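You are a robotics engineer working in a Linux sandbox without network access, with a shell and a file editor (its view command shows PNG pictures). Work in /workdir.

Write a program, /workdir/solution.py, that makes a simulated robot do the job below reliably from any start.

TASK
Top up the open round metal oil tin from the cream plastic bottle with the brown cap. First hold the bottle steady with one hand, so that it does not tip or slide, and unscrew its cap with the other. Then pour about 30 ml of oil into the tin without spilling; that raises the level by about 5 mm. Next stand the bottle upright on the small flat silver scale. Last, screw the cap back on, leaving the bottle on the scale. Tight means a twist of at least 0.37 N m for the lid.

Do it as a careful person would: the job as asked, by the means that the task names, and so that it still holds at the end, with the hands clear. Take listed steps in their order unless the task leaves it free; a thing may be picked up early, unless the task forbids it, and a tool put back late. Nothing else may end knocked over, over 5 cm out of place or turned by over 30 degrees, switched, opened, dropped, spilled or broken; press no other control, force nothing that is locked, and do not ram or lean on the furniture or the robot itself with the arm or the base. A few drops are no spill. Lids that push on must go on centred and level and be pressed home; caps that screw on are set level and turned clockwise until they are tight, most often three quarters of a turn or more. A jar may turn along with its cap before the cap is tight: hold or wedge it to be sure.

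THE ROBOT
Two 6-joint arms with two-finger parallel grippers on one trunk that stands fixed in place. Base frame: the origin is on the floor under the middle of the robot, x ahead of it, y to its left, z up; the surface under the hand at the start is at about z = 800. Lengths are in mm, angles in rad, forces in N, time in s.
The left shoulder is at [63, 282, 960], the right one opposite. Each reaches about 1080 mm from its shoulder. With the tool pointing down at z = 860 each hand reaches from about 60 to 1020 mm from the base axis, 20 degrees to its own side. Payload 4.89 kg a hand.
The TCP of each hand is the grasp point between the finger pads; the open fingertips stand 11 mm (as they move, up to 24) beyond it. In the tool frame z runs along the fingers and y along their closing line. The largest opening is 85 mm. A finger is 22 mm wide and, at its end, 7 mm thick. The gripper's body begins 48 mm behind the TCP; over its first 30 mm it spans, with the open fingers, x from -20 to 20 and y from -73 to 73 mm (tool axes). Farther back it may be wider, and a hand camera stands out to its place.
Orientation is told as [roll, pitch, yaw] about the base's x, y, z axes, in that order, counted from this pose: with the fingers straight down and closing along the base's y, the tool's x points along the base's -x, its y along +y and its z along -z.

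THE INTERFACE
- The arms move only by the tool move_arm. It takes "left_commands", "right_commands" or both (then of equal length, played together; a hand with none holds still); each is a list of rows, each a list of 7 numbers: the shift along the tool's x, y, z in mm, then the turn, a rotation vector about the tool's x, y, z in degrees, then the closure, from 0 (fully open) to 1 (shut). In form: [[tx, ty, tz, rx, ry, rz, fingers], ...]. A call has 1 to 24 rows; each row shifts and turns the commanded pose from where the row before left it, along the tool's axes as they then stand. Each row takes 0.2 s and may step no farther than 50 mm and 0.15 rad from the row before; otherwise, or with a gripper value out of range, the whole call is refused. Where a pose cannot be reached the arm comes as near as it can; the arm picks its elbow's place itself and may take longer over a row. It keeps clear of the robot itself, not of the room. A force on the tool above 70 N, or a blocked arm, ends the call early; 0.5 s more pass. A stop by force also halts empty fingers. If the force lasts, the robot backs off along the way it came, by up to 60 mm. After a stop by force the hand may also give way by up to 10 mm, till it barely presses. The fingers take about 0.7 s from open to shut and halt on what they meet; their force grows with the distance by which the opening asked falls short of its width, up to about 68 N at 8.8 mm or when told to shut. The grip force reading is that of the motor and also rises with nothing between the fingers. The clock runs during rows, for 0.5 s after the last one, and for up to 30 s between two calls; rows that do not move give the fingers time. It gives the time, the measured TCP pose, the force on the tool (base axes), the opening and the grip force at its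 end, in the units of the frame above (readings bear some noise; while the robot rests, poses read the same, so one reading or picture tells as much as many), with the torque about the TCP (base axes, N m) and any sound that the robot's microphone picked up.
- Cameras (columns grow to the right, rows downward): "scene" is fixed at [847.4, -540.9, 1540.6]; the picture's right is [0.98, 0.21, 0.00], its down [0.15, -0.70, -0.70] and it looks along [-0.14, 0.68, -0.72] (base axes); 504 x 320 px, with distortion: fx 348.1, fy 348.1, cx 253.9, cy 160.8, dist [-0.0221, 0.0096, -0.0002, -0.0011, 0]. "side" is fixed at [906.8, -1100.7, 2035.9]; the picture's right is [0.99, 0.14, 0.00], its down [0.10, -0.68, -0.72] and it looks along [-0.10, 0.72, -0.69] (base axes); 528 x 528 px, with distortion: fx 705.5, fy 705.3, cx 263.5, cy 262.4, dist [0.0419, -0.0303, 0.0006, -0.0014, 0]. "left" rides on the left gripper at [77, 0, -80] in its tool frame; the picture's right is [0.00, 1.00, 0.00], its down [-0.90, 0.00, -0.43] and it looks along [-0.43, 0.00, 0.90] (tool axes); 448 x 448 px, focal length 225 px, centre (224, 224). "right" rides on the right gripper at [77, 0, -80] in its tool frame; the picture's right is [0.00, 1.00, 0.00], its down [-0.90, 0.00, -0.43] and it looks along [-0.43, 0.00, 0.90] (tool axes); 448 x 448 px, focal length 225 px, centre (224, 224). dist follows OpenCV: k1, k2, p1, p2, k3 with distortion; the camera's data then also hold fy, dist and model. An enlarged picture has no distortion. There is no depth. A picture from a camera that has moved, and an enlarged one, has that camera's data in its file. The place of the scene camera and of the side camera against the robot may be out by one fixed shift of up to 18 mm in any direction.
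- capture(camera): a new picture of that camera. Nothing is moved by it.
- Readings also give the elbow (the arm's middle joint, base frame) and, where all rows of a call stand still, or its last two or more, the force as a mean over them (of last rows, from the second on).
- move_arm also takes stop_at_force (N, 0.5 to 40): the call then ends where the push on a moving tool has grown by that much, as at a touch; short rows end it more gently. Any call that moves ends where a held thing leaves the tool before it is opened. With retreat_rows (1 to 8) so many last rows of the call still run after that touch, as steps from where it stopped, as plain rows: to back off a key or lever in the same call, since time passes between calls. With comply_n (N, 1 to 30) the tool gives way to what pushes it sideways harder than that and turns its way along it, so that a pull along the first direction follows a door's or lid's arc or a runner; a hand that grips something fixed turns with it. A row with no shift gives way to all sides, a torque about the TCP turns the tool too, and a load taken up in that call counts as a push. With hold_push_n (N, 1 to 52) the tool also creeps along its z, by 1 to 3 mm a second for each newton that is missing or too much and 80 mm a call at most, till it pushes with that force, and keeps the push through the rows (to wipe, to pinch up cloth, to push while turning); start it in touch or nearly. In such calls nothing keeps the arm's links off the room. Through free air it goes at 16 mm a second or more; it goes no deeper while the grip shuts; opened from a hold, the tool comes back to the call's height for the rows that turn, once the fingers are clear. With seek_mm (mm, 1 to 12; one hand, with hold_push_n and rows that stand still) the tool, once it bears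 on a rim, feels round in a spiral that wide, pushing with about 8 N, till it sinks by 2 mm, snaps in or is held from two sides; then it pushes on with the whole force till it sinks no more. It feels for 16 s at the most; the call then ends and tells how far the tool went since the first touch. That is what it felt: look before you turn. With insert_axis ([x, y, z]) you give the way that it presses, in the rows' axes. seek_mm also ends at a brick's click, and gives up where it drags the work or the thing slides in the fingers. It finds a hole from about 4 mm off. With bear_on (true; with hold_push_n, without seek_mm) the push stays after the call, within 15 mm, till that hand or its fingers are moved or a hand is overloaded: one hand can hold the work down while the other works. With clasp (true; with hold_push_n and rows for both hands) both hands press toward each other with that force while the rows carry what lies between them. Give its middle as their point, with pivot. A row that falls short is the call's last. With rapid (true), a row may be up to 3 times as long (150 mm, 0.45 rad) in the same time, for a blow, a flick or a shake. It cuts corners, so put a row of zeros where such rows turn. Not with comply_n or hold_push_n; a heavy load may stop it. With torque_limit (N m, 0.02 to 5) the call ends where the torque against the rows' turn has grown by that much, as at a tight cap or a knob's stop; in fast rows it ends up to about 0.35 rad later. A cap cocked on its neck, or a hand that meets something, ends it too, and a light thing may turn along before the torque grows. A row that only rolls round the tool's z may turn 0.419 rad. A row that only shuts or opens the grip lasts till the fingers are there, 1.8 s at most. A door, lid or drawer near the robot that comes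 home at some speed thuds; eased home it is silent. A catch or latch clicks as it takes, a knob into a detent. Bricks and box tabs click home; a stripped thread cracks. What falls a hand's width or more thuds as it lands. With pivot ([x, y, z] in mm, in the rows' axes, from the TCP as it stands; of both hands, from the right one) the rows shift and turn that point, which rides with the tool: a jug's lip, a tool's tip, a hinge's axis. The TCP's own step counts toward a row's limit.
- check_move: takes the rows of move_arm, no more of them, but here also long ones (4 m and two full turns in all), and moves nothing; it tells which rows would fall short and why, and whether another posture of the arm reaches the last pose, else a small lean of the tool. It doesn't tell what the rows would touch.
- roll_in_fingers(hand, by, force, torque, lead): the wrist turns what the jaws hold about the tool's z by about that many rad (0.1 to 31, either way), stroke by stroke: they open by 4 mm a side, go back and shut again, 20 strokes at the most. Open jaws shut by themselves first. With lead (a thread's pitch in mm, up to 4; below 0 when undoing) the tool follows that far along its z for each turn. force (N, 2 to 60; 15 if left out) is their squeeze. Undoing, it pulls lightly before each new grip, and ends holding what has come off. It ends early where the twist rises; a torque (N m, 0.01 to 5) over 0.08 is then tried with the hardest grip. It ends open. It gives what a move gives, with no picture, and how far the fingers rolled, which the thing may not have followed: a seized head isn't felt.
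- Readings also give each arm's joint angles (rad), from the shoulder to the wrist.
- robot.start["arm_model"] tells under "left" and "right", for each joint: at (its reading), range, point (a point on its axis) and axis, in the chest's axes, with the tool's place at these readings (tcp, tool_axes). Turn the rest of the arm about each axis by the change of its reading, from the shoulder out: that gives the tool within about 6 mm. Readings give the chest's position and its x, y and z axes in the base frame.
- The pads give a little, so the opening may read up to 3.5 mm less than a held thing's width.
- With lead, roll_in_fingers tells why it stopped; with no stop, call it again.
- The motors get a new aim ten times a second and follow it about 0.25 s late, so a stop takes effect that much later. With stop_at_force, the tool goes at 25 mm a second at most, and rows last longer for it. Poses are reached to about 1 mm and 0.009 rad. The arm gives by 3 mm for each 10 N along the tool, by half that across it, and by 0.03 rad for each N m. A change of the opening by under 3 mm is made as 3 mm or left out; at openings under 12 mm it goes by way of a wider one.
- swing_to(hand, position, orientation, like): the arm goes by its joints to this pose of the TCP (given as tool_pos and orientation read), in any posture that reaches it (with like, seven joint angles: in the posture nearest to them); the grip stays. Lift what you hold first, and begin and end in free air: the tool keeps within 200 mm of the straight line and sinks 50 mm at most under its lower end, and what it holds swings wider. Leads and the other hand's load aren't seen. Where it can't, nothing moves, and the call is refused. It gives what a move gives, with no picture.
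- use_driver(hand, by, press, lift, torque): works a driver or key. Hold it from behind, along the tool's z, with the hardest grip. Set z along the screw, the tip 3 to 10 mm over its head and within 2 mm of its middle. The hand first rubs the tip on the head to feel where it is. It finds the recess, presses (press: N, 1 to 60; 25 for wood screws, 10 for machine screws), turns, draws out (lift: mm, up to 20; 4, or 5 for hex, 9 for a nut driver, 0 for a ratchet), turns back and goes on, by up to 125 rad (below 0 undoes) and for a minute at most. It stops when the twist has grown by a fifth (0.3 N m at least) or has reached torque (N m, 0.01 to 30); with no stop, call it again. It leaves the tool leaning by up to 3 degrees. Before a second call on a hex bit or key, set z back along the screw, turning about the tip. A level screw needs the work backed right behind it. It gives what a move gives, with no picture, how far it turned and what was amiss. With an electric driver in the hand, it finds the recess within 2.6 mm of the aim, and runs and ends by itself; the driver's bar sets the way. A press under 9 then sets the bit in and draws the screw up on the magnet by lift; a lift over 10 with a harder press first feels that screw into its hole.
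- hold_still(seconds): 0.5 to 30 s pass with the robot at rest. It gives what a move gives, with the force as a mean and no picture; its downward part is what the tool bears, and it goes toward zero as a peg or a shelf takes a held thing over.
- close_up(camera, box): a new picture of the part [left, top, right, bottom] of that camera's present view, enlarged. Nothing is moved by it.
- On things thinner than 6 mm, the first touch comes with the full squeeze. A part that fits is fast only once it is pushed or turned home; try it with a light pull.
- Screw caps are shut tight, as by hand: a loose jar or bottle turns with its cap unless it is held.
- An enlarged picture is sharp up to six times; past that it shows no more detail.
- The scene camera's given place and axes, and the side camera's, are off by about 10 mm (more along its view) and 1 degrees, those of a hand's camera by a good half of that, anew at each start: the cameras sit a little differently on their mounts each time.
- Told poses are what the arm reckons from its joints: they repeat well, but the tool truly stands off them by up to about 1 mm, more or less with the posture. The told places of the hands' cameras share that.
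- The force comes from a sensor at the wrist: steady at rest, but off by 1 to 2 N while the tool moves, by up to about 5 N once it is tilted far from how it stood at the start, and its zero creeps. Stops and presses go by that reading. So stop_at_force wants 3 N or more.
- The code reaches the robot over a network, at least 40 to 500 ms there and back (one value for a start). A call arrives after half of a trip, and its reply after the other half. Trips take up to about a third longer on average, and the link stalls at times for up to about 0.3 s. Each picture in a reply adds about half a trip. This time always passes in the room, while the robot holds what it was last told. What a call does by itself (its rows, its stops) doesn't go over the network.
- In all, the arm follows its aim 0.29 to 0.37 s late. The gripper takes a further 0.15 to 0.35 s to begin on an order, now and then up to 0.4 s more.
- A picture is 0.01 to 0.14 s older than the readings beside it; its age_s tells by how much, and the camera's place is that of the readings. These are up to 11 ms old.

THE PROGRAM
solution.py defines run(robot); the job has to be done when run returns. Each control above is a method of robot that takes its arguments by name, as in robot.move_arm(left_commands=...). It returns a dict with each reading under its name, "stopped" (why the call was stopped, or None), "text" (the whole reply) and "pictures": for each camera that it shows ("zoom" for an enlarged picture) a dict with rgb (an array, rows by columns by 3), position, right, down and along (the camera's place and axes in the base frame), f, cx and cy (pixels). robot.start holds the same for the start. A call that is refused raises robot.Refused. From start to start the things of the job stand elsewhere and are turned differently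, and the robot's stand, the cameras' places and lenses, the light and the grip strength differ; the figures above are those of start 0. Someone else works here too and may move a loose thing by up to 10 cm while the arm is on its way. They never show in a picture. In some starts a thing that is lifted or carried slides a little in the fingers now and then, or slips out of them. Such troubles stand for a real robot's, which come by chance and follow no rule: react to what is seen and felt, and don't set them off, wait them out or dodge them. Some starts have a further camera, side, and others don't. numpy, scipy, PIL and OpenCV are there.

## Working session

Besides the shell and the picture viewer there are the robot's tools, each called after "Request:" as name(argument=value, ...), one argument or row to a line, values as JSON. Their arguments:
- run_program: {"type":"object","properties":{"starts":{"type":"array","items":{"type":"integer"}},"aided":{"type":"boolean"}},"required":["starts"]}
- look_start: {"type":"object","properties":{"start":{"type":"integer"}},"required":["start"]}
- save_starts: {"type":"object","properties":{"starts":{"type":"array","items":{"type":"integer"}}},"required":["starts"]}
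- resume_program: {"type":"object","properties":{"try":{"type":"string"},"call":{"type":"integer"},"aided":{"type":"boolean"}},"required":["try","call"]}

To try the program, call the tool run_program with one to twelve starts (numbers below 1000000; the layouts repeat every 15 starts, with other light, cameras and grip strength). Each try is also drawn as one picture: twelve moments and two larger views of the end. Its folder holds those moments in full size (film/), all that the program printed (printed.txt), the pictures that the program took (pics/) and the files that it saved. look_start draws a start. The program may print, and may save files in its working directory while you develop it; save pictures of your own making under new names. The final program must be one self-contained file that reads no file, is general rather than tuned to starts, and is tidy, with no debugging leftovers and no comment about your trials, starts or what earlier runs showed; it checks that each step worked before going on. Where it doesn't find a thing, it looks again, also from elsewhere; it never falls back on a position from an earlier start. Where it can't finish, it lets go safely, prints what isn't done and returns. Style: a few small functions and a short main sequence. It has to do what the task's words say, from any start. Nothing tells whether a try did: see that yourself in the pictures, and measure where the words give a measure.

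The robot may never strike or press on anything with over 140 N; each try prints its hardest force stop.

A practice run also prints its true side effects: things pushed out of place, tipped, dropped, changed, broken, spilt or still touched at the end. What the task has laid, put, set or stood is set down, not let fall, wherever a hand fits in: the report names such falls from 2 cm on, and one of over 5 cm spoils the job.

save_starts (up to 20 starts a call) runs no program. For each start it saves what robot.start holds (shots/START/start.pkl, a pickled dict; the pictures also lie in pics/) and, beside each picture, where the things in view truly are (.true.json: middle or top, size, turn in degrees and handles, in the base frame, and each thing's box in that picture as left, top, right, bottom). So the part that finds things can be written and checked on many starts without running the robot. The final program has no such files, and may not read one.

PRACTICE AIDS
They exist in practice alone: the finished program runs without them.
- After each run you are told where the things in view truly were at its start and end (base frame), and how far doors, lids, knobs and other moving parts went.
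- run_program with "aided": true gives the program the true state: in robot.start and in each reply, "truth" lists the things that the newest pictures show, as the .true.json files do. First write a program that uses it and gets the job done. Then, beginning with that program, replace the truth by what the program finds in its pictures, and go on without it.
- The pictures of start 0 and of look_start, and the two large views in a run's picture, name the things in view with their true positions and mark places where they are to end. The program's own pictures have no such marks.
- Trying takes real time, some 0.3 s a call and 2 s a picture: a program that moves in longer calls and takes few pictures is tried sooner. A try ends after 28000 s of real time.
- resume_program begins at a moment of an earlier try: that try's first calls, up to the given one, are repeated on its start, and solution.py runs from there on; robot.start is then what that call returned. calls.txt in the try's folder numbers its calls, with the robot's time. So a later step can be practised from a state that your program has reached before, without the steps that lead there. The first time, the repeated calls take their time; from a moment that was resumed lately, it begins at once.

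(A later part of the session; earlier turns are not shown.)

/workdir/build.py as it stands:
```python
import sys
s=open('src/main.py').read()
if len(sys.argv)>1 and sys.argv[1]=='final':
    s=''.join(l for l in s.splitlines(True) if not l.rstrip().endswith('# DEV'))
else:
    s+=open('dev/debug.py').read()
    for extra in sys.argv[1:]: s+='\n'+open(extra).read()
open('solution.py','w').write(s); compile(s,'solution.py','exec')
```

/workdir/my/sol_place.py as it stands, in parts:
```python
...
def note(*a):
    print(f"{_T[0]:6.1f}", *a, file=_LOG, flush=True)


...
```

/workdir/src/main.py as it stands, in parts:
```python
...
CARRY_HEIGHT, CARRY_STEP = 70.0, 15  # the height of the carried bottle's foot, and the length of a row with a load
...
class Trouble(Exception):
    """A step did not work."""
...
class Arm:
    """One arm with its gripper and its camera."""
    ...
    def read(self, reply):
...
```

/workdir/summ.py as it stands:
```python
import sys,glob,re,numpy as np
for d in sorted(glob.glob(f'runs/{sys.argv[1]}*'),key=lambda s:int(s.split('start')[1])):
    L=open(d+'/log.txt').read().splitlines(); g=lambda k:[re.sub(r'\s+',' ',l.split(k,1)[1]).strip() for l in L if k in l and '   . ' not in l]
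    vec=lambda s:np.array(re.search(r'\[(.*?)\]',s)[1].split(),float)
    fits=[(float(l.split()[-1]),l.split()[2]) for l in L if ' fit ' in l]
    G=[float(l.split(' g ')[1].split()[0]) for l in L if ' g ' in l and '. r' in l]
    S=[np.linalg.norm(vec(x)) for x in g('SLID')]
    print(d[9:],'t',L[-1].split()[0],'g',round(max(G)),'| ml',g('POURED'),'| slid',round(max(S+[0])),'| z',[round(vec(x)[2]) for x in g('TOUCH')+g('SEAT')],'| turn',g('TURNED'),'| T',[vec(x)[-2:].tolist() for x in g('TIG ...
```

Request:
run_program(
  starts=[55,56,57,58,59,63],
  aided=true,
)

```text
start 55: the program ran to its end; ended at 408 s after 351 calls; force stops 0; side effects: none; picture: runs/041_start55/film.png
truly, at the start (base frame, mm): bottle of rust guard oil middle [824.0, 36.0, 879.0], turned -154.0 degrees; open oil tin middle [855.0, 179.0, 820.0], turned -23.0 degrees; small parts scale pan top [953.0, -100.0, 818.0], turned -90.0 degrees; steel parts tray middle [550.0, 145.0, 817.0], turned -90.0 degrees; cleaning sponge middle [640.0, -180.0, 816.0]; lid middle [824.0, 36.0, 953.0], turned -154.0 degrees; round boring tool bit middle [527.0, -15.0, 806.0], turned -90.0 degrees
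truly, at the end (base frame, mm): bottle of rust guard oil middle [946.0, -96.0, 897.0], turned -164.0 degrees; open oil tin middle [855.0, 179.0, 820.0], turned -23.0 degrees; small parts scale pan top [953.0, -100.0, 818.0], turned -90.0 degrees; lid middle [946.0, -96.0, 972.0], turned 171.0 degrees; small parts scale tare button middle [849.0, -155.0, 819.0], slid to -0.0 (shut 0.0, open 2.0); small parts scale middle [935.0, -100.0, 809.0], turned -90.0 degrees; spanner middle [793.0, -120.0, 804.0], turned -89.0 degrees; cleaning sponge middle [640.0, -180.0, 816.0]; round boring tool bit middle [617.0, -15.0, 806.0], turned -90.0 degrees; oiling brush middle [600.0, -500.0, 808.0], turned -90.0 degrees; round boring tool bit middle [527.0, -15.0, 806.0], turned -90.0 degrees; nozzle of the short torch neck middle [810.0, -483.0, 809.0], turned -148.0 degrees; nozzle of the long torch neck middle [796.0, -510.0, 809.0], turned -128.0 degrees; steel parts tray middle [550.0, 145.0, 817.0], turned -90.0 degrees; short torch neck middle [843.0, -501.0, 809.0], turned -148.0 degrees; feed bracket with lead screw middle [1024.0, -396.0, 845.0], turned 10.0 degrees
truly, parts that move: small parts scale tare button slides from 0 (shut) to 2 (open) mm: -0 at the start, -0 to -0 on the way, -0 at the end; bearing ring of the feed bracket turns from 0 (shut) to 360 (open) degrees: 0 at the start, 0 to 0 on the way, 0 at the end; lead screw turns from 0 (shut) to -24840 (open) degrees: -0 at the start, -0 to -0 on the way, -0 at the end; wing nut of the short-handled threaded sleeve turns from -1440 (shut) to 7743 (open) degrees: -0.3 at the start, -0.3 to -0.3 on the way, -0.3 at the end
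In unscrew_cap: injected drop.

start 56: the program ran to its end; ended at 447 s after 312 calls; force stops 0; side effects: none; picture: runs/041_start56/film.png
truly, at the start (base frame, mm): bottle of rust guard oil middle [756.0, 87.0, 879.0], turned 138.0 degrees; open oil tin middle [751.0, 218.0, 820.0], turned 108.0 degrees; small parts scale pan top [853.0, -100.0, 818.0], turned -90.0 degrees; cleaning sponge middle [540.0, -180.0, 816.0]; round boring tool bit middle [517.0, -15.0, 806.0], turned -90.0 degrees; spanner middle [693.0, -120.0, 804.0], turned -89.0 degrees; round boring tool bit middle [427.0, -15.0, 806.0], turned -90.0 degrees; small parts scale tare button middle [749.0, -155.0, 819.0], slid to -0.0 (shut 0.0, open 2.0); steel parts tray middle [450.0, 145.0, 817.0], turned -90.0 degrees; lid middle [756.0, 87.0, 953.0], turned 138.0 degrees; small parts scale middle [835.0, -100.0, 809.0], turned -90.0 degrees; oiling brush middle [500.0, -500.0, 808.0], turned -90.0 degrees
truly, at the end (base frame, mm): bottle of rust guard oil middle [851.0, -99.0, 897.0], turned 131.0 degrees; open oil tin middle [751.0, 218.0, 820.0], turned 108.0 degrees; small parts scale pan top [853.0, -100.0, 818.0], turned -90.0 degrees; lid middle [851.0, -99.0, 972.0], turned -148.0 degrees; small parts scale middle [835.0, -100.0, 809.0], turned -90.0 degrees; small parts scale tare button middle [749.0, -155.0, 819.0], slid to -0.0 (shut 0.0, open 2.0); spanner middle [693.0, -120.0, 804.0], turned -89.0 degrees; cleaning sponge middle [540.0, -180.0, 816.0]; round boring tool bit middle [517.0, -15.0, 806.0], turned -90.0 degrees; nozzle of the short torch neck middle [710.0, -483.0, 809.0], turned -148.0 degrees; nozzle of the long torch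 neck middle [696.0, -510.0, 809.0], turned -128.0 degrees; short torch neck middle [743.0, -501.0, 809.0], turned -148.0 degrees; oiling brush middle [500.0, -500.0, 808.0], turned -90.0 degrees; bag of torch necks and nozzles middle [764.0, -511.0, 805.0]; feed bracket with lead screw middle [924.0, -396.0, 845.0], turned 10.0 degrees; round boring tool bit middle [427.0, -15.0, 806.0], turned -90.0 degrees
truly, parts that move: small parts scale tare button slides from 0 (shut) to 2 (open) mm: -0 at the start, -0 to -0 on the way, -0 at the end; bearing ring of the feed bracket turns from 0 (shut) to 360 (open) degrees: 0 at the start, 0 to 0 on the way, 0 at the end; lead screw turns from 0 (shut) to -24840 (open) degrees: -0 at the start, -0 to -0 on the way, -0 at the end; wing nut of the short-handled threaded sleeve turns from -1440 (shut) to 7743 (open) degrees: -0.3 at the start, -0.3 to -0.3 on the way, -0.3 at the end
In pour_oil: injected drop.

start 57: the program ran to its end; ended at 415 s after 361 calls; force stops 0; side effects: none; picture: runs/041_start57/film.png
truly, at the start (base frame, mm): bottle of rust guard oil middle [766.0, 200.0, 879.0], turned -103.0 degrees; open oil tin middle [875.0, 115.0, 820.0], turned -11.0 degrees; small parts scale pan top [903.0, -50.0, 818.0], turned -90.0 degrees; lid middle [766.0, 200.0, 953.0], turned -103.0 degrees; cleaning sponge middle [590.0, -130.0, 816.0]; round boring tool bit middle [477.0, 35.0, 806.0], turned -90.0 degrees; round boring tool bit middle [567.0, 35.0, 806.0], turned -90.0 degrees; steel parts tray middle [500.0, 195.0, 817.0], turned -90.0 degrees; spanner middle [743.0, -70.0, 804.0], turned -89.0 degrees
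truly, at the end (base frame, mm): bottle of rust guard oil middle [897.0, -47.0, 897.0], turned -114.0 degrees; open oil tin middle [875.0, 115.0, 820.0], turned -11.0 degrees; small parts scale pan top [903.0, -50.0, 818.0], turned -90.0 degrees; lid middle [897.0, -47.0, 972.0], turned 152.0 degrees; small parts scale tare button middle [799.0, -105.0, 819.0], slid to -0.0 (shut 0.0, open 2.0); small parts scale middle [885.0, -50.0, 809.0], turned -90.0 degrees; spanner middle [743.0, -70.0, 804.0], turned -89.0 degrees; round boring tool bit middle [567.0, 35.0, 806.0], turned -90.0 degrees; cleaning sponge middle [590.0, -130.0, 816.0]; oiling brush middle [550.0, -450.0, 808.0], turned -90.0 degrees; short torch neck middle [793.0, -451.0, 809.0], turned -148.0 degrees; bag of torch necks and nozzles middle [814.0, -461.0, 805.0]; long torch neck middle [794.0, -477.0, 809.0], turned -128.0 degrees; round boring tool bit middle [477.0, 35.0, 806.0], turned -90.0 degrees; elbow torch neck middle [861.0, -462.0, 810.0], turned 90.0 degrees; steel parts tray middle [500.0, 195.0, 817.0], turned -90.0 degrees
truly, parts that move: small parts scale tare button slides from 0 (shut) to 2 (open) mm: -0 at the start, -0 to -0 on the way, -0 at the end; lead screw turns from 0 (shut) to -24840 (open) degrees: -0 at the start, -0 to -0 on the way, -0 at the end; bearing ring of the feed bracket turns from 0 (shut) to 360 (open) degrees: 0 at the start, 0 to 0 on the way, 0 at the end; wing nut of the short-handled threaded sleeve turns from -1440 (shut) to 7743 (open) degrees: -0.3 at the start, -0.3 to -0.3 on the way, -0.3 at the end; left link of the drive unit turns from 0 (shut) to 100 (open) degrees: -0 at the start, -0 to -0 on the way, -0 at the end
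In stand_on_scale: injected drop.

start 58: the program ran to its end; ended at 319 s after 291 calls; force stops 0; side effects: none; picture: runs/041_start58/film.png
truly, at the start (base frame, mm): bottle of rust guard oil middle [754.0, 145.0, 879.0], turned -68.0 degrees; open oil tin middle [950.0, 159.0, 820.0], turned -72.0 degrees; small parts scale pan top [903.0, -100.0, 818.0], turned -90.0 degrees; lid middle [754.0, 145.0, 953.0], turned -68.0 degrees; cleaning sponge middle [590.0, -180.0, 816.0]; round boring tool bit middle [567.0, -15.0, 806.0], turned -90.0 degrees; round boring tool bit middle [477.0, -15.0, 806.0], turned -90.0 degrees; spanner middle [743.0, -120.0, 804.0], turned -89.0 degrees; steel parts tray middle [500.0, 145.0, 817.0], turned -90.0 degrees; small parts scale tare button middle [799.0, -155.0, 819.0], slid to -0.0 (shut 0.0, open 2.0)
truly, at the end (base frame, mm): bottle of rust guard oil middle [894.0, -94.0, 897.0], turned -78.0 degrees; open oil tin middle [950.0, 159.0, 820.0], turned -72.0 degrees; small parts scale pan top [903.0, -100.0, 818.0], turned -90.0 degrees; lid middle [894.0, -94.0, 972.0], turned -10.0 degrees; small parts scale tare button middle [799.0, -155.0, 819.0], slid to -0.0 (shut 0.0, open 2.0); small parts scale middle [885.0, -100.0, 809.0], turned -90.0 degrees; spanner middle [743.0, -120.0, 804.0], turned -89.0 degrees; cleaning sponge middle [590.0, -180.0, 816.0]; round boring tool bit middle [567.0, -15.0, 806.0], turned -90.0 degrees; nozzle of the short torch neck middle [760.0, -482.0, 809.0], turned -148.0 degrees; oiling brush middle [550.0, -500.0, 808.0], turned -90.0 degrees; round boring tool bit middle [477.0, -15.0, 806.0], turned -90.0 degrees; short torch neck middle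 [793.0, -501.0, 809.0], turned -148.0 degrees; bag of torch necks and nozzles middle [814.0, -511.0, 805.0]; steel parts tray middle [500.0, 145.0, 817.0], turned -90.0 degrees; long torch neck middle [794.0, -527.0, 809.0], turned -128.0 degrees
truly, parts that move: small parts scale tare button slides from 0 (shut) to 2 (open) mm: -0 at the start, -0 to -0 on the way, -0 at the end; lead screw turns from 0 (shut) to -24840 (open) degrees: -0 at the start, -0 to -0 on the way, -0 at the end; bearing ring of the feed bracket turns from 0 (shut) to 360 (open) degrees: 0 at the start, 0 to 0 on the way, 0 at the end; bottom link of the drive unit turns from 0 (shut) to 100 (open) degrees: 0 at the start, 0 to 0 on the way, 0 at the end; wing nut of the short-handled threaded sleeve turns from -1440 (shut) to 7743 (open) degrees: -0.3 at the start, -0.3 to -0.3 on the way, -0.3 at the end; left link of the drive unit turns from 0 (shut) to 100 (open) degrees: -0 at the start, -0 to -0 on the way, -0 at the end
In stand_on_scale: injected drop.

start 59: the program ran to its end; ended at 399 s after 350 calls; force stops 0; side effects: none; picture: runs/041_start59/film.png
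truly, at the start (base frame, mm): bottle of rust guard oil middle [694.0, 245.0, 879.0], turned -138.0 degrees; open oil tin middle [844.0, 190.0, 820.0], turned 69.0 degrees; small parts scale pan top [853.0, -100.0, 818.0], turned -90.0 degrees; lid middle [694.0, 245.0, 953.0], turned -138.0 degrees; cleaning sponge middle [540.0, -180.0, 816.0]; round boring tool bit middle [517.0, -15.0, 806.0], turned -90.0 degrees; spanner middle [693.0, -120.0, 804.0], turned -89.0 degrees; round boring tool bit middle [427.0, -15.0, 806.0], turned -90.0 degrees; small parts scale tare button middle [749.0, -155.0, 819.0], slid to -0.0 (shut 0.0, open 2.0); steel parts tray middle [450.0, 145.0, 817.0], turned -90.0 degrees; small parts scale middle [835.0, -100.0, 809.0], turned -90.0 degrees
truly, at the end (base frame, mm): bottle of rust guard oil middle [845.0, -93.0, 897.0], turned -158.0 degrees; open oil tin middle [844.0, 190.0, 820.0], turned 69.0 degrees; small parts scale pan top [853.0, -100.0, 818.0], turned -90.0 degrees; lid middle [845.0, -93.0, 972.0], turned -136.0 degrees; small parts scale middle [835.0, -100.0, 809.0], turned -90.0 degrees; small parts scale tare button middle [749.0, -155.0, 819.0], slid to -0.0 (shut 0.0, open 2.0); spanner middle [693.0, -120.0, 804.0], turned -89.0 degrees; cleaning sponge middle [540.0, -180.0, 816.0]; round boring tool bit middle [517.0, -15.0, 806.0], turned -90.0 degrees; nozzle of the short torch neck middle [710.0, -482.0, 809.0], turned -148.0 degrees; nozzle of the long torch neck middle [696.0, -510.0, 809.0], turned -128.0 degrees; short torch neck middle [743.0, -501.0, 809.0], turned -148.0 degrees; round boring tool bit middle [427.0, -15.0, 806.0], turned -90.0 degrees; oiling brush middle [500.0, -500.0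, 808.0], turned -90.0 degrees; bag of torch necks and nozzles middle [764.0, -511.0, 808.0]; feed bracket with lead screw middle [924.0, -396.0, 845.0], turned 10.0 degrees
truly, parts that move: small parts scale tare button slides from 0 (shut) to 2 (open) mm: -0 at the start, -0 to -0 on the way, -0 at the end; bearing ring of the feed bracket turns from 0 (shut) to 360 (open) degrees: 0 at the start, 0 to 0 on the way, 0 at the end; lead screw turns from 0 (shut) to -24840 (open) degrees: -0 at the start, -0 to -0 on the way, -0 at the end; wing nut of the short-handled threaded sleeve turns from -1440 (shut) to 7743 (open) degrees: -0.3 at the start, -0.3 to -0.3 on the way, -0.3 at the end
In screw_cap_on: injected drop.

start 63: the program ran to its end; ended at 508 s after 334 calls; force stops 0; side effects: none; picture: runs/041_start63/film.png
truly, at the start (base frame, mm): bottle of rust guard oil middle [620.0, -144.0, 879.0], turned 25.0 degrees; open oil tin middle [810.0, 184.0, 820.0], turned 55.0 degrees; small parts scale pan top [903.0, -150.0, 818.0], turned -90.0 degrees; lid middle [620.0, -144.0, 953.0], turned 25.0 degrees; steel parts tray middle [500.0, 95.0, 817.0], turned -90.0 degrees; cleaning sponge middle [590.0, -230.0, 816.0]; round boring tool bit middle [567.0, -65.0, 806.0], turned -90.0 degrees; round boring tool bit middle [477.0, -65.0, 806.0], turned -90.0 degrees; spanner middle [743.0, -170.0, 804.0], turned -89.0 degrees
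truly, at the end (base frame, mm): bottle of rust guard oil middle [897.0, -147.0, 897.0], turned 40.0 degrees; open oil tin middle [810.0, 184.0, 820.0], turned 55.0 degrees; small parts scale pan top [903.0, -150.0, 818.0], turned -90.0 degrees; lid middle [897.0, -147.0, 972.0], turned 32.0 degrees; small parts scale middle [885.0, -150.0, 809.0], turned -90.0 degrees; small parts scale tare button middle [799.0, -205.0, 819.0], slid to -0.0 (shut 0.0, open 2.0); spanner middle [743.0, -170.0, 804.0], turned -89.0 degrees; cleaning sponge middle [590.0, -230.0, 816.0]; round boring tool bit middle [567.0, -65.0, 806.0], turned -90.0 degrees; round boring tool bit middle [477.0, -65.0, 806.0], turned -90.0 degrees; nozzle of the short torch neck middle [760.0, -533.0, 809.0], turned -148.0 degrees; oiling brush middle [550.0, -550.0, 808.0], turned -90.0 degrees; nozzle of the long torch neck middle [746.0, -560.0, 809.0], turned -128.0 degrees; steel parts tray middle [500.0, 95.0, 817.0], turned -90.0 degrees; short torch neck middle [793.0, -551.0, 809.0], turned -148.0 degrees; feed bracket with lead screw middle [974.0, -446.0, 845.0], turned 10.0 degrees
truly, parts that move: small parts scale tare button slides from 0 (shut) to 2 (open) mm: -0 at the start, -0 to -0 on the way, -0 at the end; bearing ring of the feed bracket turns from 0 (shut) to 360 (open) degrees: 0 at the start, 0 to 0 on the way, 0 at the end; lead screw turns from 0 (shut) to -24840 (open) degrees: -0 at the start, -0 to -0 on the way, -0 at the end; wing nut of the short-handled threaded sleeve turns from -1440 (shut) to 7743 (open) degrees: -0.3 at the start, -0.3 to -0.3 on the way, -0.3 at the end
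In unscrew_cap: injected drop.
```

```bash
cd /workdir && python summ.py 041 | cut -c1-125; for s in 55 56 57 58 59 63; do grep "PICK\|DROP" runs/041_start$s/log.txt | cut -c8-70 | tr '\n' '|'; echo; done; cp src/main.py src/main_v7.py
```

```text
start55 t 407.4 g 74 | ml ['28.9 90'] | slid 2 | z [11, 2] | turn ['253'] | T [[0.56, 0.59]] | low [(0.53, '5'), (0.5, '6'), 
start56 t 445.3 g 72 | ml ['30.5 94'] | slid 10 | z [11, 1] | turn ['254'] | T [[0.5, 0.59]] | low [(0.21, '3'), (0.44, '4')]
start57 t 415.0 g 72 | ml ['29.1 92'] | slid 2 | z [2, 2] | turn ['252'] | T [[0.53, 0.61]] | low [(0.47, '7'), (0.51, '8'), 
start58 t 318.3 g 81 | ml ['30.6 89'] | slid 1 | z [11, 2] | turn ['257'] | T [[0.56, 0.63]] | low []  ['injected drop']
start59 t 398.8 g 70 | ml ['29.1 90'] | slid 2 | z [11, 1] | turn ['255'] | T [[0.56, 0.6]] | low [(0.36, '1'), (0.03, '2'), 
start63 t 506.3 g 62 | ml ['29.8 93'] | slid 3 | z [11, 2] | turn ['254'] | T [[0.54, 0.59]] | low []  ['injected drop']
== DROP [ 780.8  -57.5 1002.4]|PICK 30 [0.62 0.28 3.  ]|PICK -110.87744468972446 [-0.27  0.03  4.04]|PICK 0 [0.94 0.07 4.48]|
== DROP [677.2  79.2 992.5]|PICK 30 [0.83 0.45 5.34]|
== DROP [ 813.6 -125.3 1001.6]|PICK 30 [0.16 0.23 3.65]|PICK -111.88533675430588 [-0.09  0.09  3.7 ]|PICK 0 [ 0.4  -0.49  3.77]|
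== DROP [ 841.2 -228.3 1005.1]|PICK 30 [ 0.13 -0.33  4.82]|
== DROP [ 837.3 -112.2 1023.2]|PICK 29.275079127497406 [-0.    0.91  5.64]|PICK 90 [0.58 0.27 5.94]|
== DROP [ 577.  -237.3 1003.3]|PICK 30 [0.1  0.49 4.78]|PICK -112.82729584747793 [0.42 1.23 4.71]|PICK 0 [0.87 0.16 5.05]|
```

```bash
cd /workdir && cat > dev/x_drop3.py <<'EOF'
_move, _find = Arm.move, find_things
ST = {"n": 0}
WHEN = {(824, 36): (1, 0.3), (756, 87): (2, 1.0), (766, 200): (2, 0.25), (754, 145): (1, 1.0)}
def find_things(job):
    _find(job); ST["job"] = job
    ST["at"] = WHEN[min(WHEN, key=lambda k: np.linalg.norm(job.bottle[:2] - k))]
def move(self, *poses, **kw):
    job = ST.get("job")
    if job and self is job.left and job.lifted and kw.get("step") == CARRY_STEP:
        ST["n"] += 1
        if ST["n"] == ST["at"][0]:
            rows = self.rows(poses, CARRY_STEP, 7.5)[:22]
            rows = rows[:max(1, int(len(rows) * ST["at"][1]))] + [[0] * 6 + [0.25]] * 2
            self.read(self.robot.move_arm(left_commands=rows)); self.read(self.robot.hold_still(seconds=1))
            note("== DROP", self.place); self.closure = 0.25
            raise Trouble("injected drop")
    return _move(self, *poses, **kw)
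Arm.move = move
EOF
python build.py dev/x_drop3.py
```

```text
(no output)
```

Request:
run_program(
  starts=[55,56,57,58],
  aided=true,
)

```text
start 55: the program ran to its end; ended at 301 s after 311 calls; force stops 0; side effects: none; picture: runs/042_start55/film.png
truly, at the start (base frame, mm): bottle of rust guard oil middle [824.0, 36.0, 879.0], turned -154.0 degrees; open oil tin middle [855.0, 179.0, 820.0], turned -23.0 degrees; small parts scale pan top [953.0, -100.0, 818.0], turned -90.0 degrees; steel parts tray middle [550.0, 145.0, 817.0], turned -90.0 degrees; cleaning sponge middle [640.0, -180.0, 816.0]; lid middle [824.0, 36.0, 953.0], turned -154.0 degrees; round boring tool bit middle [527.0, -15.0, 806.0], turned -90.0 degrees
truly, at the end (base frame, mm): bottle of rust guard oil middle [943.0, -96.0, 897.0], turned -160.0 degrees; open oil tin middle [855.0, 179.0, 820.0], turned -23.0 degrees; small parts scale pan top [953.0, -100.0, 818.0], turned -90.0 degrees; lid middle [943.0, -96.0, 972.0], turned -135.0 degrees; small parts scale tare button middle [849.0, -155.0, 819.0], slid to -0.0 (shut 0.0, open 2.0); small parts scale middle [935.0, -100.0, 809.0], turned -90.0 degrees; spanner middle [793.0, -120.0, 804.0], turned -89.0 degrees; cleaning sponge middle [640.0, -180.0, 816.0]; round boring tool bit middle [617.0, -15.0, 806.0], turned -90.0 degrees; oiling brush middle [600.0, -500.0, 808.0], turned -90.0 degrees; round boring tool bit middle [527.0, -15.0, 806.0], turned -90.0 degrees; nozzle of the short torch neck middle [810.0, -483.0, 809.0], turned -148.0 degrees; nozzle of the long torch neck middle [796.0, -510.0, 809.0], turned -128.0 degrees; steel parts tray middle [550.0, 145.0, 817.0],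 turned -90.0 degrees; short torch neck middle [843.0, -501.0, 809.0], turned -148.0 degrees; feed bracket with lead screw middle [1024.0, -396.0, 845.0], turned 10.0 degrees
truly, parts that move: small parts scale tare button slides from 0 (shut) to 2 (open) mm: -0 at the start, -0 to -0 on the way, -0 at the end; bearing ring of the feed bracket turns from 0 (shut) to 360 (open) degrees: 0 at the start, 0 to 0 on the way, 0 at the end; lead screw turns from 0 (shut) to -24840 (open) degrees: -0 at the start, -0 to -0 on the way, -0 at the end; wing nut of the short-handled threaded sleeve turns from -1440 (shut) to 7743 (open) degrees: -0.3 at the start, -0.3 to -0.3 on the way, -0.3 at the end
In pour_oil: injected drop.

start 56: the program ran to its end; ended at 526 s after 503 calls; force stops 0; side effects: oil bottle tipped; spilled 11 ml or g; crate was pushed out of place; something was spilt; picture: runs/042_start56/film.png
truly, at the start (base frame, mm): bottle of rust guard oil middle [756.0, 87.0, 879.0], turned 138.0 degrees; open oil tin middle [751.0, 218.0, 820.0], turned 108.0 degrees; small parts scale pan top [853.0, -100.0, 818.0], turned -90.0 degrees; cleaning sponge middle [540.0, -180.0, 816.0]; round boring tool bit middle [517.0, -15.0, 806.0], turned -90.0 degrees; spanner middle [693.0, -120.0, 804.0], turned -89.0 degrees; round boring tool bit middle [427.0, -15.0, 806.0], turned -90.0 degrees; small parts scale tare button middle [749.0, -155.0, 819.0], slid to -0.0 (shut 0.0, open 2.0); steel parts tray middle [450.0, 145.0, 817.0], turned -90.0 degrees; lid middle [756.0, 87.0, 953.0], turned 138.0 degrees; small parts scale middle [835.0, -100.0, 809.0], turned -90.0 degrees; oiling brush middle [500.0, -500.0, 808.0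], turned -90.0 degrees
truly, at the end (base frame, mm): bottle of rust guard oil middle [834.0, 98.0, 828.0], turned -177.0 degrees; open oil tin middle [751.0, 218.0, 820.0], turned 108.0 degrees; small parts scale pan top [853.0, -100.0, 818.0], turned -90.0 degrees; lid middle [735.0, -301.0, 808.0], turned 18.0 degrees; small parts scale tare button middle [749.0, -155.0, 819.0], slid to -0.0 (shut 0.0, open 2.0); spanner middle [693.0, -120.0, 804.0], turned -89.0 degrees; nozzle of the short torch neck middle [710.0, -483.0, 809.0], turned -148.0 degrees; feed bracket with lead screw middle [924.0, -396.0, 845.0], turned 10.0 degrees; nozzle of the long torch neck middle [696.0, -510.0, 809.0], turned -128.0 degrees; short torch neck middle [743.0, -501.0, 809.0], turned -148.0 degrees; cleaning sponge middle [540.0, -180.0, 816.0]; bag of torch necks and nozzles middle [764.0, -511.0, 805.0]; elbow torch neck middle [811.0, -512.0, 810.0], turned 90.0 degrees; small parts scale middle [835.0, -100.0, 809.0], turned -90.0 degrees; lead screw middle [871.0, -506.0, 838.0], turned to -0.0 degrees (shut 0.0, open -24840.0); bearing ring of the feed bracket middle [973.0, -372.0, 846.0], turned to 0.0 degrees (shut 0.0, open 360.0)
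truly, parts that move: small parts scale tare button slides from 0 (shut) to 2 (open) mm: -0 at the start, -0 to -0 on the way, -0 at the end; bearing ring of the feed bracket turns from 0 (shut) to 360 (open) degrees: 0 at the start, 0 to 0 on the way, 0 at the end; lead screw turns from 0 (shut) to -24840 (open) degrees: -0 at the start, -0 to -0 on the way, -0 at the end; wing nut of the short-handled threaded sleeve turns from -1440 (shut) to 7743 (open) degrees: -0.3 at the start, -0.3 to -0.3 on the way, -0.3 at the end; left link of the drive unit turns from 0 (shut) to 100 (open) degrees: -0 at the start, -0 to -0 on the way, -0 at the end
In pour_oil: stopped in row 6 (left hand): the held thing left the tool; the commanded pose is now the measured one.
In stand_on_scale: injected drop.
In stand_on_scale: the left hand does not reach its aim.
In stand_on_scale: the left hand does not reach its aim.
In stand_on_scale: the left hand does not reach its aim.
In stand_on_scale: the left hand does not reach its aim.
Stopped: stand_on_scale did not work. Not done: stand_on_scale, screw_cap_on, let_go.

start 57: the program ran to its end; ended at 414 s after 677 calls; force stops 0; side effects: oil bottle tipped; picture: runs/042_start57/film.png
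truly, at the start (base frame, mm): bottle of rust guard oil middle [766.0, 200.0, 879.0], turned -103.0 degrees; open oil tin middle [875.0, 115.0, 820.0], turned -11.0 degrees; small parts scale pan top [903.0, -50.0, 818.0], turned -90.0 degrees; lid middle [766.0, 200.0, 953.0], turned -103.0 degrees; cleaning sponge middle [590.0, -130.0, 816.0]; round boring tool bit middle [477.0, 35.0, 806.0], turned -90.0 degrees; round boring tool bit middle [567.0, 35.0, 806.0], turned -90.0 degrees; steel parts tray middle [500.0, 195.0, 817.0], turned -90.0 degrees; spanner middle [743.0, -70.0, 804.0], turned -89.0 degrees
truly, at the end (base frame, mm): bottle of rust guard oil middle [883.0, 78.0, 873.0], turned -137.0 degrees; open oil tin middle [875.0, 115.0, 820.0], turned -11.0 degrees; small parts scale pan top [903.0, -50.0, 818.0], turned -90.0 degrees; lid middle [540.0, -249.0, 808.0], turned 127.0 degrees; cleaning sponge middle [590.0, -130.0, 816.0]; oiling brush middle [550.0, -450.0, 808.0], turned -90.0 degrees; spanner middle [743.0, -70.0, 804.0], turned -89.0 degrees; steel parts tray middle [500.0, 195.0, 817.0], turned -90.0 degrees; nozzle of the short torch neck middle [760.0, -432.0, 809.0], turned -148.0 degrees; round boring tool bit middle [567.0, 35.0, 806.0], turned -90.0 degrees; small parts scale tare button middle [799.0, -105.0, 819.0], slid to -0.0 (shut 0.0, open 2.0); round boring tool bit middle [477.0, 35.0, 806.0], turned -90.0 degrees; nozzle of the long torch neck middle [746.0, -460.0, 809.0], turned -128.0 degrees; short torch neck middle [793.0, -451.0, 809.0], turned -148.0 degrees; long torch neck middle [794.0, -477.0, 809.0], turned -128.0 degrees; bag of torch necks and nozzles middle [814.0, -461.0, 805.0]
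truly, parts that move: small parts scale tare button slides from 0 (shut) to 2 (open) mm: -0 at the start, -0 to -0 on the way, -0 at the end; lead screw turns from 0 (shut) to -24840 (open) degrees: -0 at the start, -0 to -0 on the way, -0 at the end; bearing ring of the feed bracket turns from 0 (shut) to 360 (open) degrees: 0 at the start, 0 to 0 on the way, 0 at the end; sliding lid of the insert box slides from 0 (shut) to 90 (open) mm: 0 at the start, 0 to 0 on the way, 0 at the end
In stand_on_scale: injected drop.
In stand_on_scale: the bottle's collar was not found.
In stand_on_scale: the bottle's collar was not found.
In stand_on_scale: the bottle's collar was not found.
In stand_on_scale: the bottle's collar was not found.
Stopped: stand_on_scale did not work. Not done: stand_on_scale, screw_cap_on, let_go.

start 58: the program ran to its end; ended at 307 s after 304 calls; force stops 0; side effects: none; picture: runs/042_start58/film.png
truly, at the start (base frame, mm): bottle of rust guard oil middle [754.0, 145.0, 879.0], turned -68.0 degrees; open oil tin middle [950.0, 159.0, 820.0], turned -72.0 degrees; small parts scale pan top [903.0, -100.0, 818.0], turned -90.0 degrees; lid middle [754.0, 145.0, 953.0], turned -68.0 degrees; cleaning sponge middle [590.0, -180.0, 816.0]; round boring tool bit middle [567.0, -15.0, 806.0], turned -90.0 degrees; round boring tool bit middle [477.0, -15.0, 806.0], turned -90.0 degrees; spanner middle [743.0, -120.0, 804.0], turned -89.0 degrees; steel parts tray middle [500.0, 145.0, 817.0], turned -90.0 degrees; small parts scale tare button middle [799.0, -155.0, 819.0], slid to -0.0 (shut 0.0, open 2.0)
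truly, at the end (base frame, mm): bottle of rust guard oil middle [895.0, -95.0, 897.0], turned -59.0 degrees; open oil tin middle [950.0, 159.0, 820.0], turned -72.0 degrees; small parts scale pan top [903.0, -100.0, 818.0], turned -90.0 degrees; lid middle [895.0, -95.0, 972.0], turned -39.0 degrees; small parts scale tare button middle [799.0, -155.0, 819.0], slid to -0.0 (shut 0.0, open 2.0); small parts scale middle [885.0, -100.0, 809.0], turned -90.0 degrees; spanner middle [743.0, -120.0, 804.0], turned -89.0 degrees; cleaning sponge middle [590.0, -180.0, 816.0]; round boring tool bit middle [567.0, -15.0, 806.0], turned -90.0 degrees; nozzle of the short torch neck middle [760.0, -482.0, 809.0], turned -148.0 degrees; oiling brush middle [550.0, -500.0, 808.0], turned -90.0 degrees; round boring tool bit middle [477.0, -15.0, 806.0], turned -90.0 degrees; short torch neck middle [793.0, -501.0, 809.0], turned -148.0 degrees; steel parts tray middle [500.0, 145.0, 817.0], turned -90.0 degrees; bag of torch necks and nozzles middle [814.0, -511.0, 805.0]; long torch neck middle [794.0, -527.0, 809.0], turned -128.0 degrees
truly, parts that move: small parts scale tare button slides from 0 (shut) to 2 (open) mm: -0 at the start, -0 to -0 on the way, -0 at the end; lead screw turns from 0 (shut) to -24840 (open) degrees: -0 at the start, -0 to -0 on the way, -0 at the end; bearing ring of the feed bracket turns from 0 (shut) to 360 (open) degrees: 0 at the start, 0 to 0 on the way, 0 at the end; wing nut of the short-handled threaded sleeve turns from -1440 (shut) to 7743 (open) degrees: -0.3 at the start, -0.3 to -0.3 on the way, -0.3 at the end; left link of the drive unit turns from 0 (shut) to 100 (open) degrees: -0 at the start, -0 to -0 on the way, -0 at the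 end
In pour_oil: injected drop.
```

View /workdir/runs/042_start56/film.png

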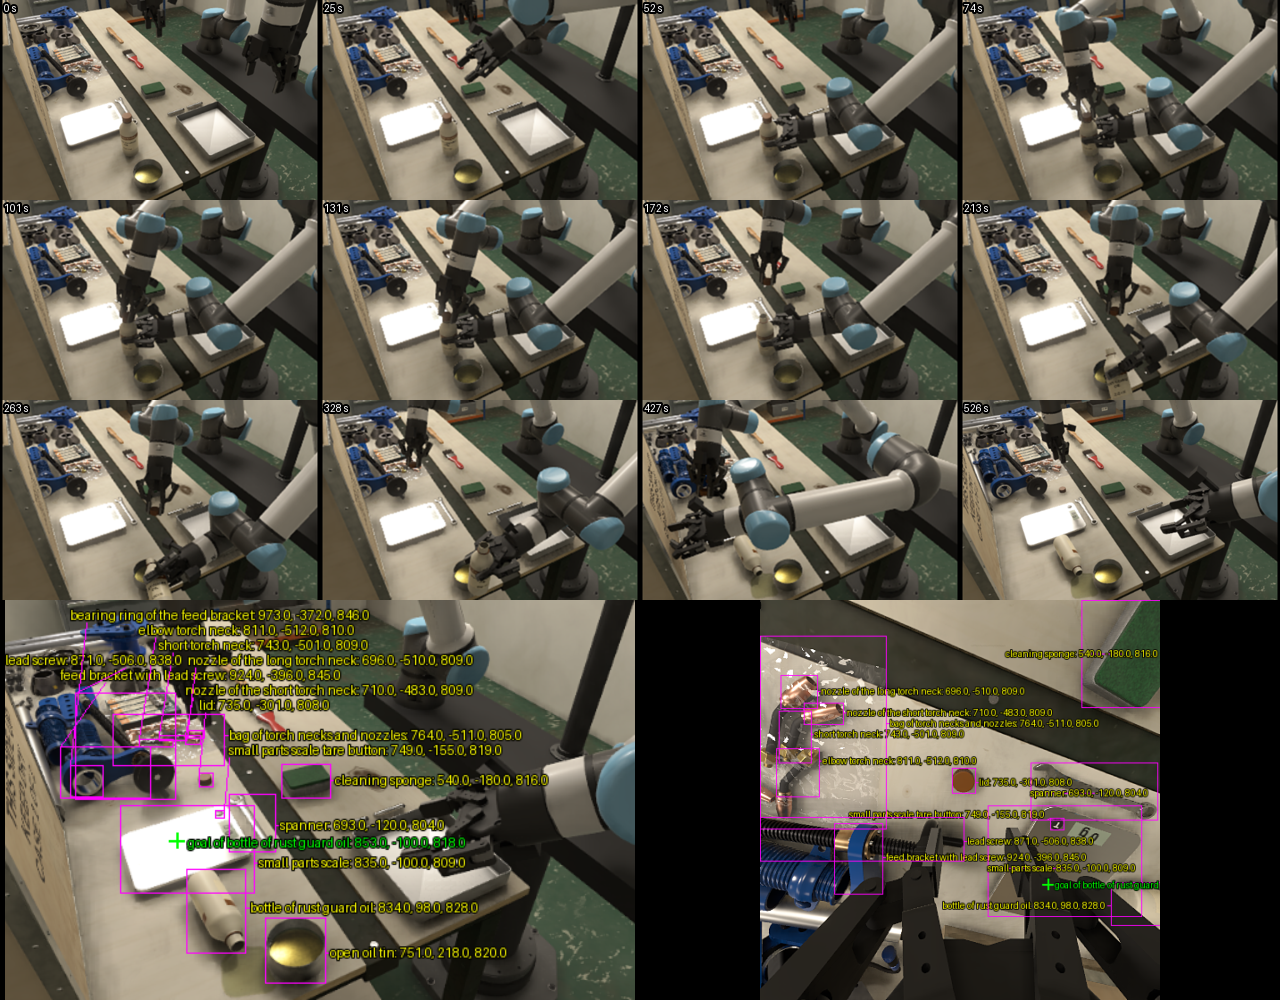

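```bash
cd /workdir && sed -n '/== pour_oil/,$p' runs/042_start56/log.txt | grep -v "spot\|POUR \| \. r" | awk '{ if ($2=="fit" && $NF<0.5) next; print }' | cut -c1-165 | awk 'NR<=14 || /AGAIN|DROP|==|POURED/ || ($1>255 && NR<200)' | head -70
```

```text
 148.1 == pour_oil
 151.0       . l [755.8  85.3 952.3] F [-0.8  1.4  1.5] T [ 0.1   0.18 -0.13] w 34.5 g 2.0 stopped in row 6 (left hand): the held thing left the tool; the comman 
 151.0 AGAIN stopped in row 6 (left hand): the held thing left the tool; the commanded pose is now the measured one
 155.0       . l [756.3  85.4 956.6] F [-0.12  1.88  9.41] T [ 0.04  0.22 -0.2 ] w 22.8 g 71.1  
 157.5       . l [756.3  85.4 956.5] F [0.11 1.72 1.82] T [ 0.07  0.23 -0.21] w 84.9 g 0.0  
 159.6       . l [ 656.7  132.7 1082.6] F [-0.6  0.7  1.9] T [ 0.14  0.26 -0.09] w 84.9 g 0.0  
 159.6    fit 18 left bottle's collar [766.99  79.6  797.28] d [ 10.69  -5.8  -11.72] 0.93
 162.1       . l [ 656.8  132.6 1082.6] F [-0.34  1.05  1.68] T [ 0.13  0.25 -0.12] w 84.9 g 0.1  
 163.5       . l [ 650.   135.2 1010.9] F [-0.5  1.6  2.2] T [ 0.15  0.3  -0.16] w 84.9 g 0.0  
 163.5    fit 19 left bottle's collar [765.84  80.08 799.33] d [-1.15  0.48  2.06] 0.91
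 166.4       . l [689.5 117.7 912.1] F [-0.7  1.8  2.2] T [ 0.14  0.28 -0.2 ] w 84.9 g 0.0  
 166.4    fit 20 left bottle's collar [766.01  79.71 799.82] d [ 0.17 -0.37  0.48] 0.95
 169.1       . l [725.4  99.5 887.7] F [-0.4  1.   2.1] T [ 0.13  0.3  -0.11] w 84.9 g 0.2  
 169.1    fit 21 left bottle's collar [766.24  79.31 799.96] d [ 0.22 -0.39  0.15] 0.88
 178.0 == pour_oil
 256.9       . l [769.1 292.5 889.2] F [-0.2  1.5  2.6] T [-0.07  0.59 -0.23] w 53.1 g 67.5  
 256.9    fit 71 left bottle's collar [766.98 386.93 879.66] d [-0.09 -0.75 -0.17] 0.7
 256.9    fit 72 left bottle's collar [767.06 387.02 879.64] d [ -1.32 -12.53   1.04] 0.7
 256.9 SLID 86 [-13.08   1.91 -10.16] True
 261.8       . l [770.  291.9 889.6] F [-0.1  1.2  2. ] T [-0.07  0.51 -0.19] w 53.1 g 67.3  
 261.8    fit 75 left bottle's collar [767.9  386.61 881.8 ] d [0.02 0.16 0.61] 0.73
 261.8    fit 76 left bottle's collar [767.91 386.62 881.79] d [ -1.27 -11.7    1.68] 0.73
 261.8 SLID 86 [-13.21   1.3  -10.24] True
 266.7       . l [769.5 292.8 891.1] F [-0.2  1.1  2. ] T [-0.09  0.49 -0.18] w 53.1 g 67.5  
 266.7    fit 79 left bottle's collar [767.63 387.71 884.76] d [ 0.04  0.06 -0.56] 0.7
 266.7    fit 80 left bottle's collar [767.95 388.03 884.71] d [ -0.97 -11.52   0.22] 0.77
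 266.7 SLID 88 [-13.58   1.81  -9.76] True
 270.3       . l [769.3 292.3 891.8] F [-0.2  0.7  2. ] T [-0.07  0.51 -0.11] w 53.1 g 67.3  
 270.3    fit 81 left bottle's collar [767.03 386.89 886.87] d [-0.62 -0.7   0.32] 0.75
 270.3    fit 82 left bottle's collar [767.13 387.01 886.85] d [ -1.83 -12.5    0.99] 0.75
 270.3 SLID 88 [-12.91   1.62 -10.46] True
 275.3       . l [770.8 292.6 892.5] F [0.  1.1 2.3] T [-0.08  0.54 -0.18] w 53.1 g 67.4  
 275.3    fit 85 left bottle's collar [769.51 387.62 889.58] d [ 0.24  0.33 -0.15] 0.75
 275.3    fit 86 left bottle's collar [769.18 387.31 889.64] d [ -1.49 -11.9    0.35] 0.68
 275.3 SLID 90 [-13.23   1.72 -10.18] True
 280.2       . l [770.6 292.8 894.1] F [-0.7  1.2  1.5] T [-0.05  0.45 -0.19] w 53.1 g 67.4  
 280.2    fit 89 left bottle's collar [770.68 387.73 892.56] d [ 0.31 -0.13  0.02] 0.75
 280.2    fit 90 left bottle's collar [770.76 387.81 892.56] d [ -1.16 -11.95   0.27] 0.73
 280.2 SLID 91 [-13.08   1.65  -9.89] True
 285.1       . l [770.2 291.5 894.9] F [-0.3  0.9  2. ] T [-0.07  0.5  -0.15] w 53.1 g 67.3  
 285.1    fit 93 left bottle's collar [769.2  386.54 895.6 ] d [-0.2   0.1   0.18] 0.77
 285.1 SLID 92 [-13.2    1.5  -10.12] True
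 288.2       . l [770.8 292.5 896.2] F [-0.5  0.7  2.4] T [-0.07  0.54 -0.14] w 53.1 g 66.4  
 290.6       . l [770.8 292.9 896. ] F [-0.5  0.3  2.1] T [-0.06  0.49 -0.07] w 53.1 g 66.7  
 292.5       . l [770.  292.2 895.9] F [-0.5  0.3  1.9] T [-0.06  0.46 -0.06] w 53.1 g 66.9  
 294.4       . l [770.6 293.2 895.1] F [-0.5  0.8  1.5] T [-0.05  0.39 -0.13] w 53.1 g 67.2  
 296.2       . l [771.  292.2 897. ] F [-0.4  0.7  2.5] T [-0.06  0.55 -0.11] w 53.1 g 66.8  
 298.1       . l [771.1 292.1 896.8] F [-0.3  0.6  2.5] T [-0.05  0.54 -0.08] w 53.1 g 66.9  
 300.0       . l [771.1 292.1 896.8] F [-0.2  0.6  2.8] T [-0.06  0.57 -0.08] w 53.1 g 67.4  
 301.8       . l [769.9 292.4 897.6] F [-0.2  0.4  1.9] T [-0.03  0.48 -0.09] w 53.1 g 66.8  
 303.7       . l [770.9 291.9 898.5] F [-0.6  0.3  2.2] T [-0.03  0.49 -0.06] w 53.1 g 66.7  
 305.6       . l [771.  292.2 897.1] F [-0.7  0.3  2.8] T [-0.05  0.58 -0.05] w 53.1 g 66.8  
 307.4       . l [771.2 292.1 898.1] F [-0.5  0.5  2.5] T [-0.05  0.53 -0.07] w 53.1 g 65.9  
 309.3       . l [771.2 292.  898.6] F [-0.4  0.3  2.5] T [-0.04  0.53 -0.08] w 53.1 g 66.4  
 311.2       . l [771.5 292.9 898.1] F [-0.3  0.3  2.4] T [-0.05  0.53 -0.07] w 53.1 g 66.7  
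 313.2       . l [768.  291.5 884.5] F [-0.2  0.5  2.2] T [-0.06  0.49 -0.06] w 53.1 g 66.6  
 316.3       . l [768.1 291.6 884.6] F [-0.22  0.43  2.29] T [-0.06  0.51 -0.06] w 53.1 g 66.7  
 316.3 POURED 30.1 95
 320.4       . l [759.  301.  962.4] F [-0.2  0.6  2.4] T [-0.01  0.54 -0.11] w 53.1 g 66.2  
 320.4 == stand_on_scale
 328.8    fit 94 right scale [834.7 -99.8 797.9   0.3] d [ 2.2  0.2 -2.1  0.3] 0.99
 335.2       . l [758.8 300.7 963.9] F [-0.6  0.7  2.4] T [-0.01  0.51 -0.12] w 53.1 g 65.4  
 336.5       . l [758.8 300.7 964. ] F [-0.55  0.55  2.4 ] T [-0.01  0.52 -0.11] w 53.1 g 66.1  
 336.5    fit 95 left bottle's collar [742.9  299.48 866.98] d [-3.44  0.88 -2.82] 0.73
 336.5    fit 96 left bottle's collar [742.96 299.47 866.88] d [-3.34  0.85  9.08] 0.73
 336.5    fit 97 left bottle's collar [742.99 299.47 866.82] d [-3.27  0.84 21.02] 0.7
 336.5 SLID 0 [-16.57   0.43 -12.94] True
 345.8       . l [836.2 -17.3 967.2] F [0.17 1.86 1.7 ] T [ 0.09  0.25 -0.28] w 64.4 g 0.0  
 347.8       . l [836.1 -17.3 967.2] F [0.15 1.92 1.62] T [ 0.07  0.24 -0.31] w 64.4 g 0.1  
 347.8 == DROP [836.1 -17.3 967.2]
```

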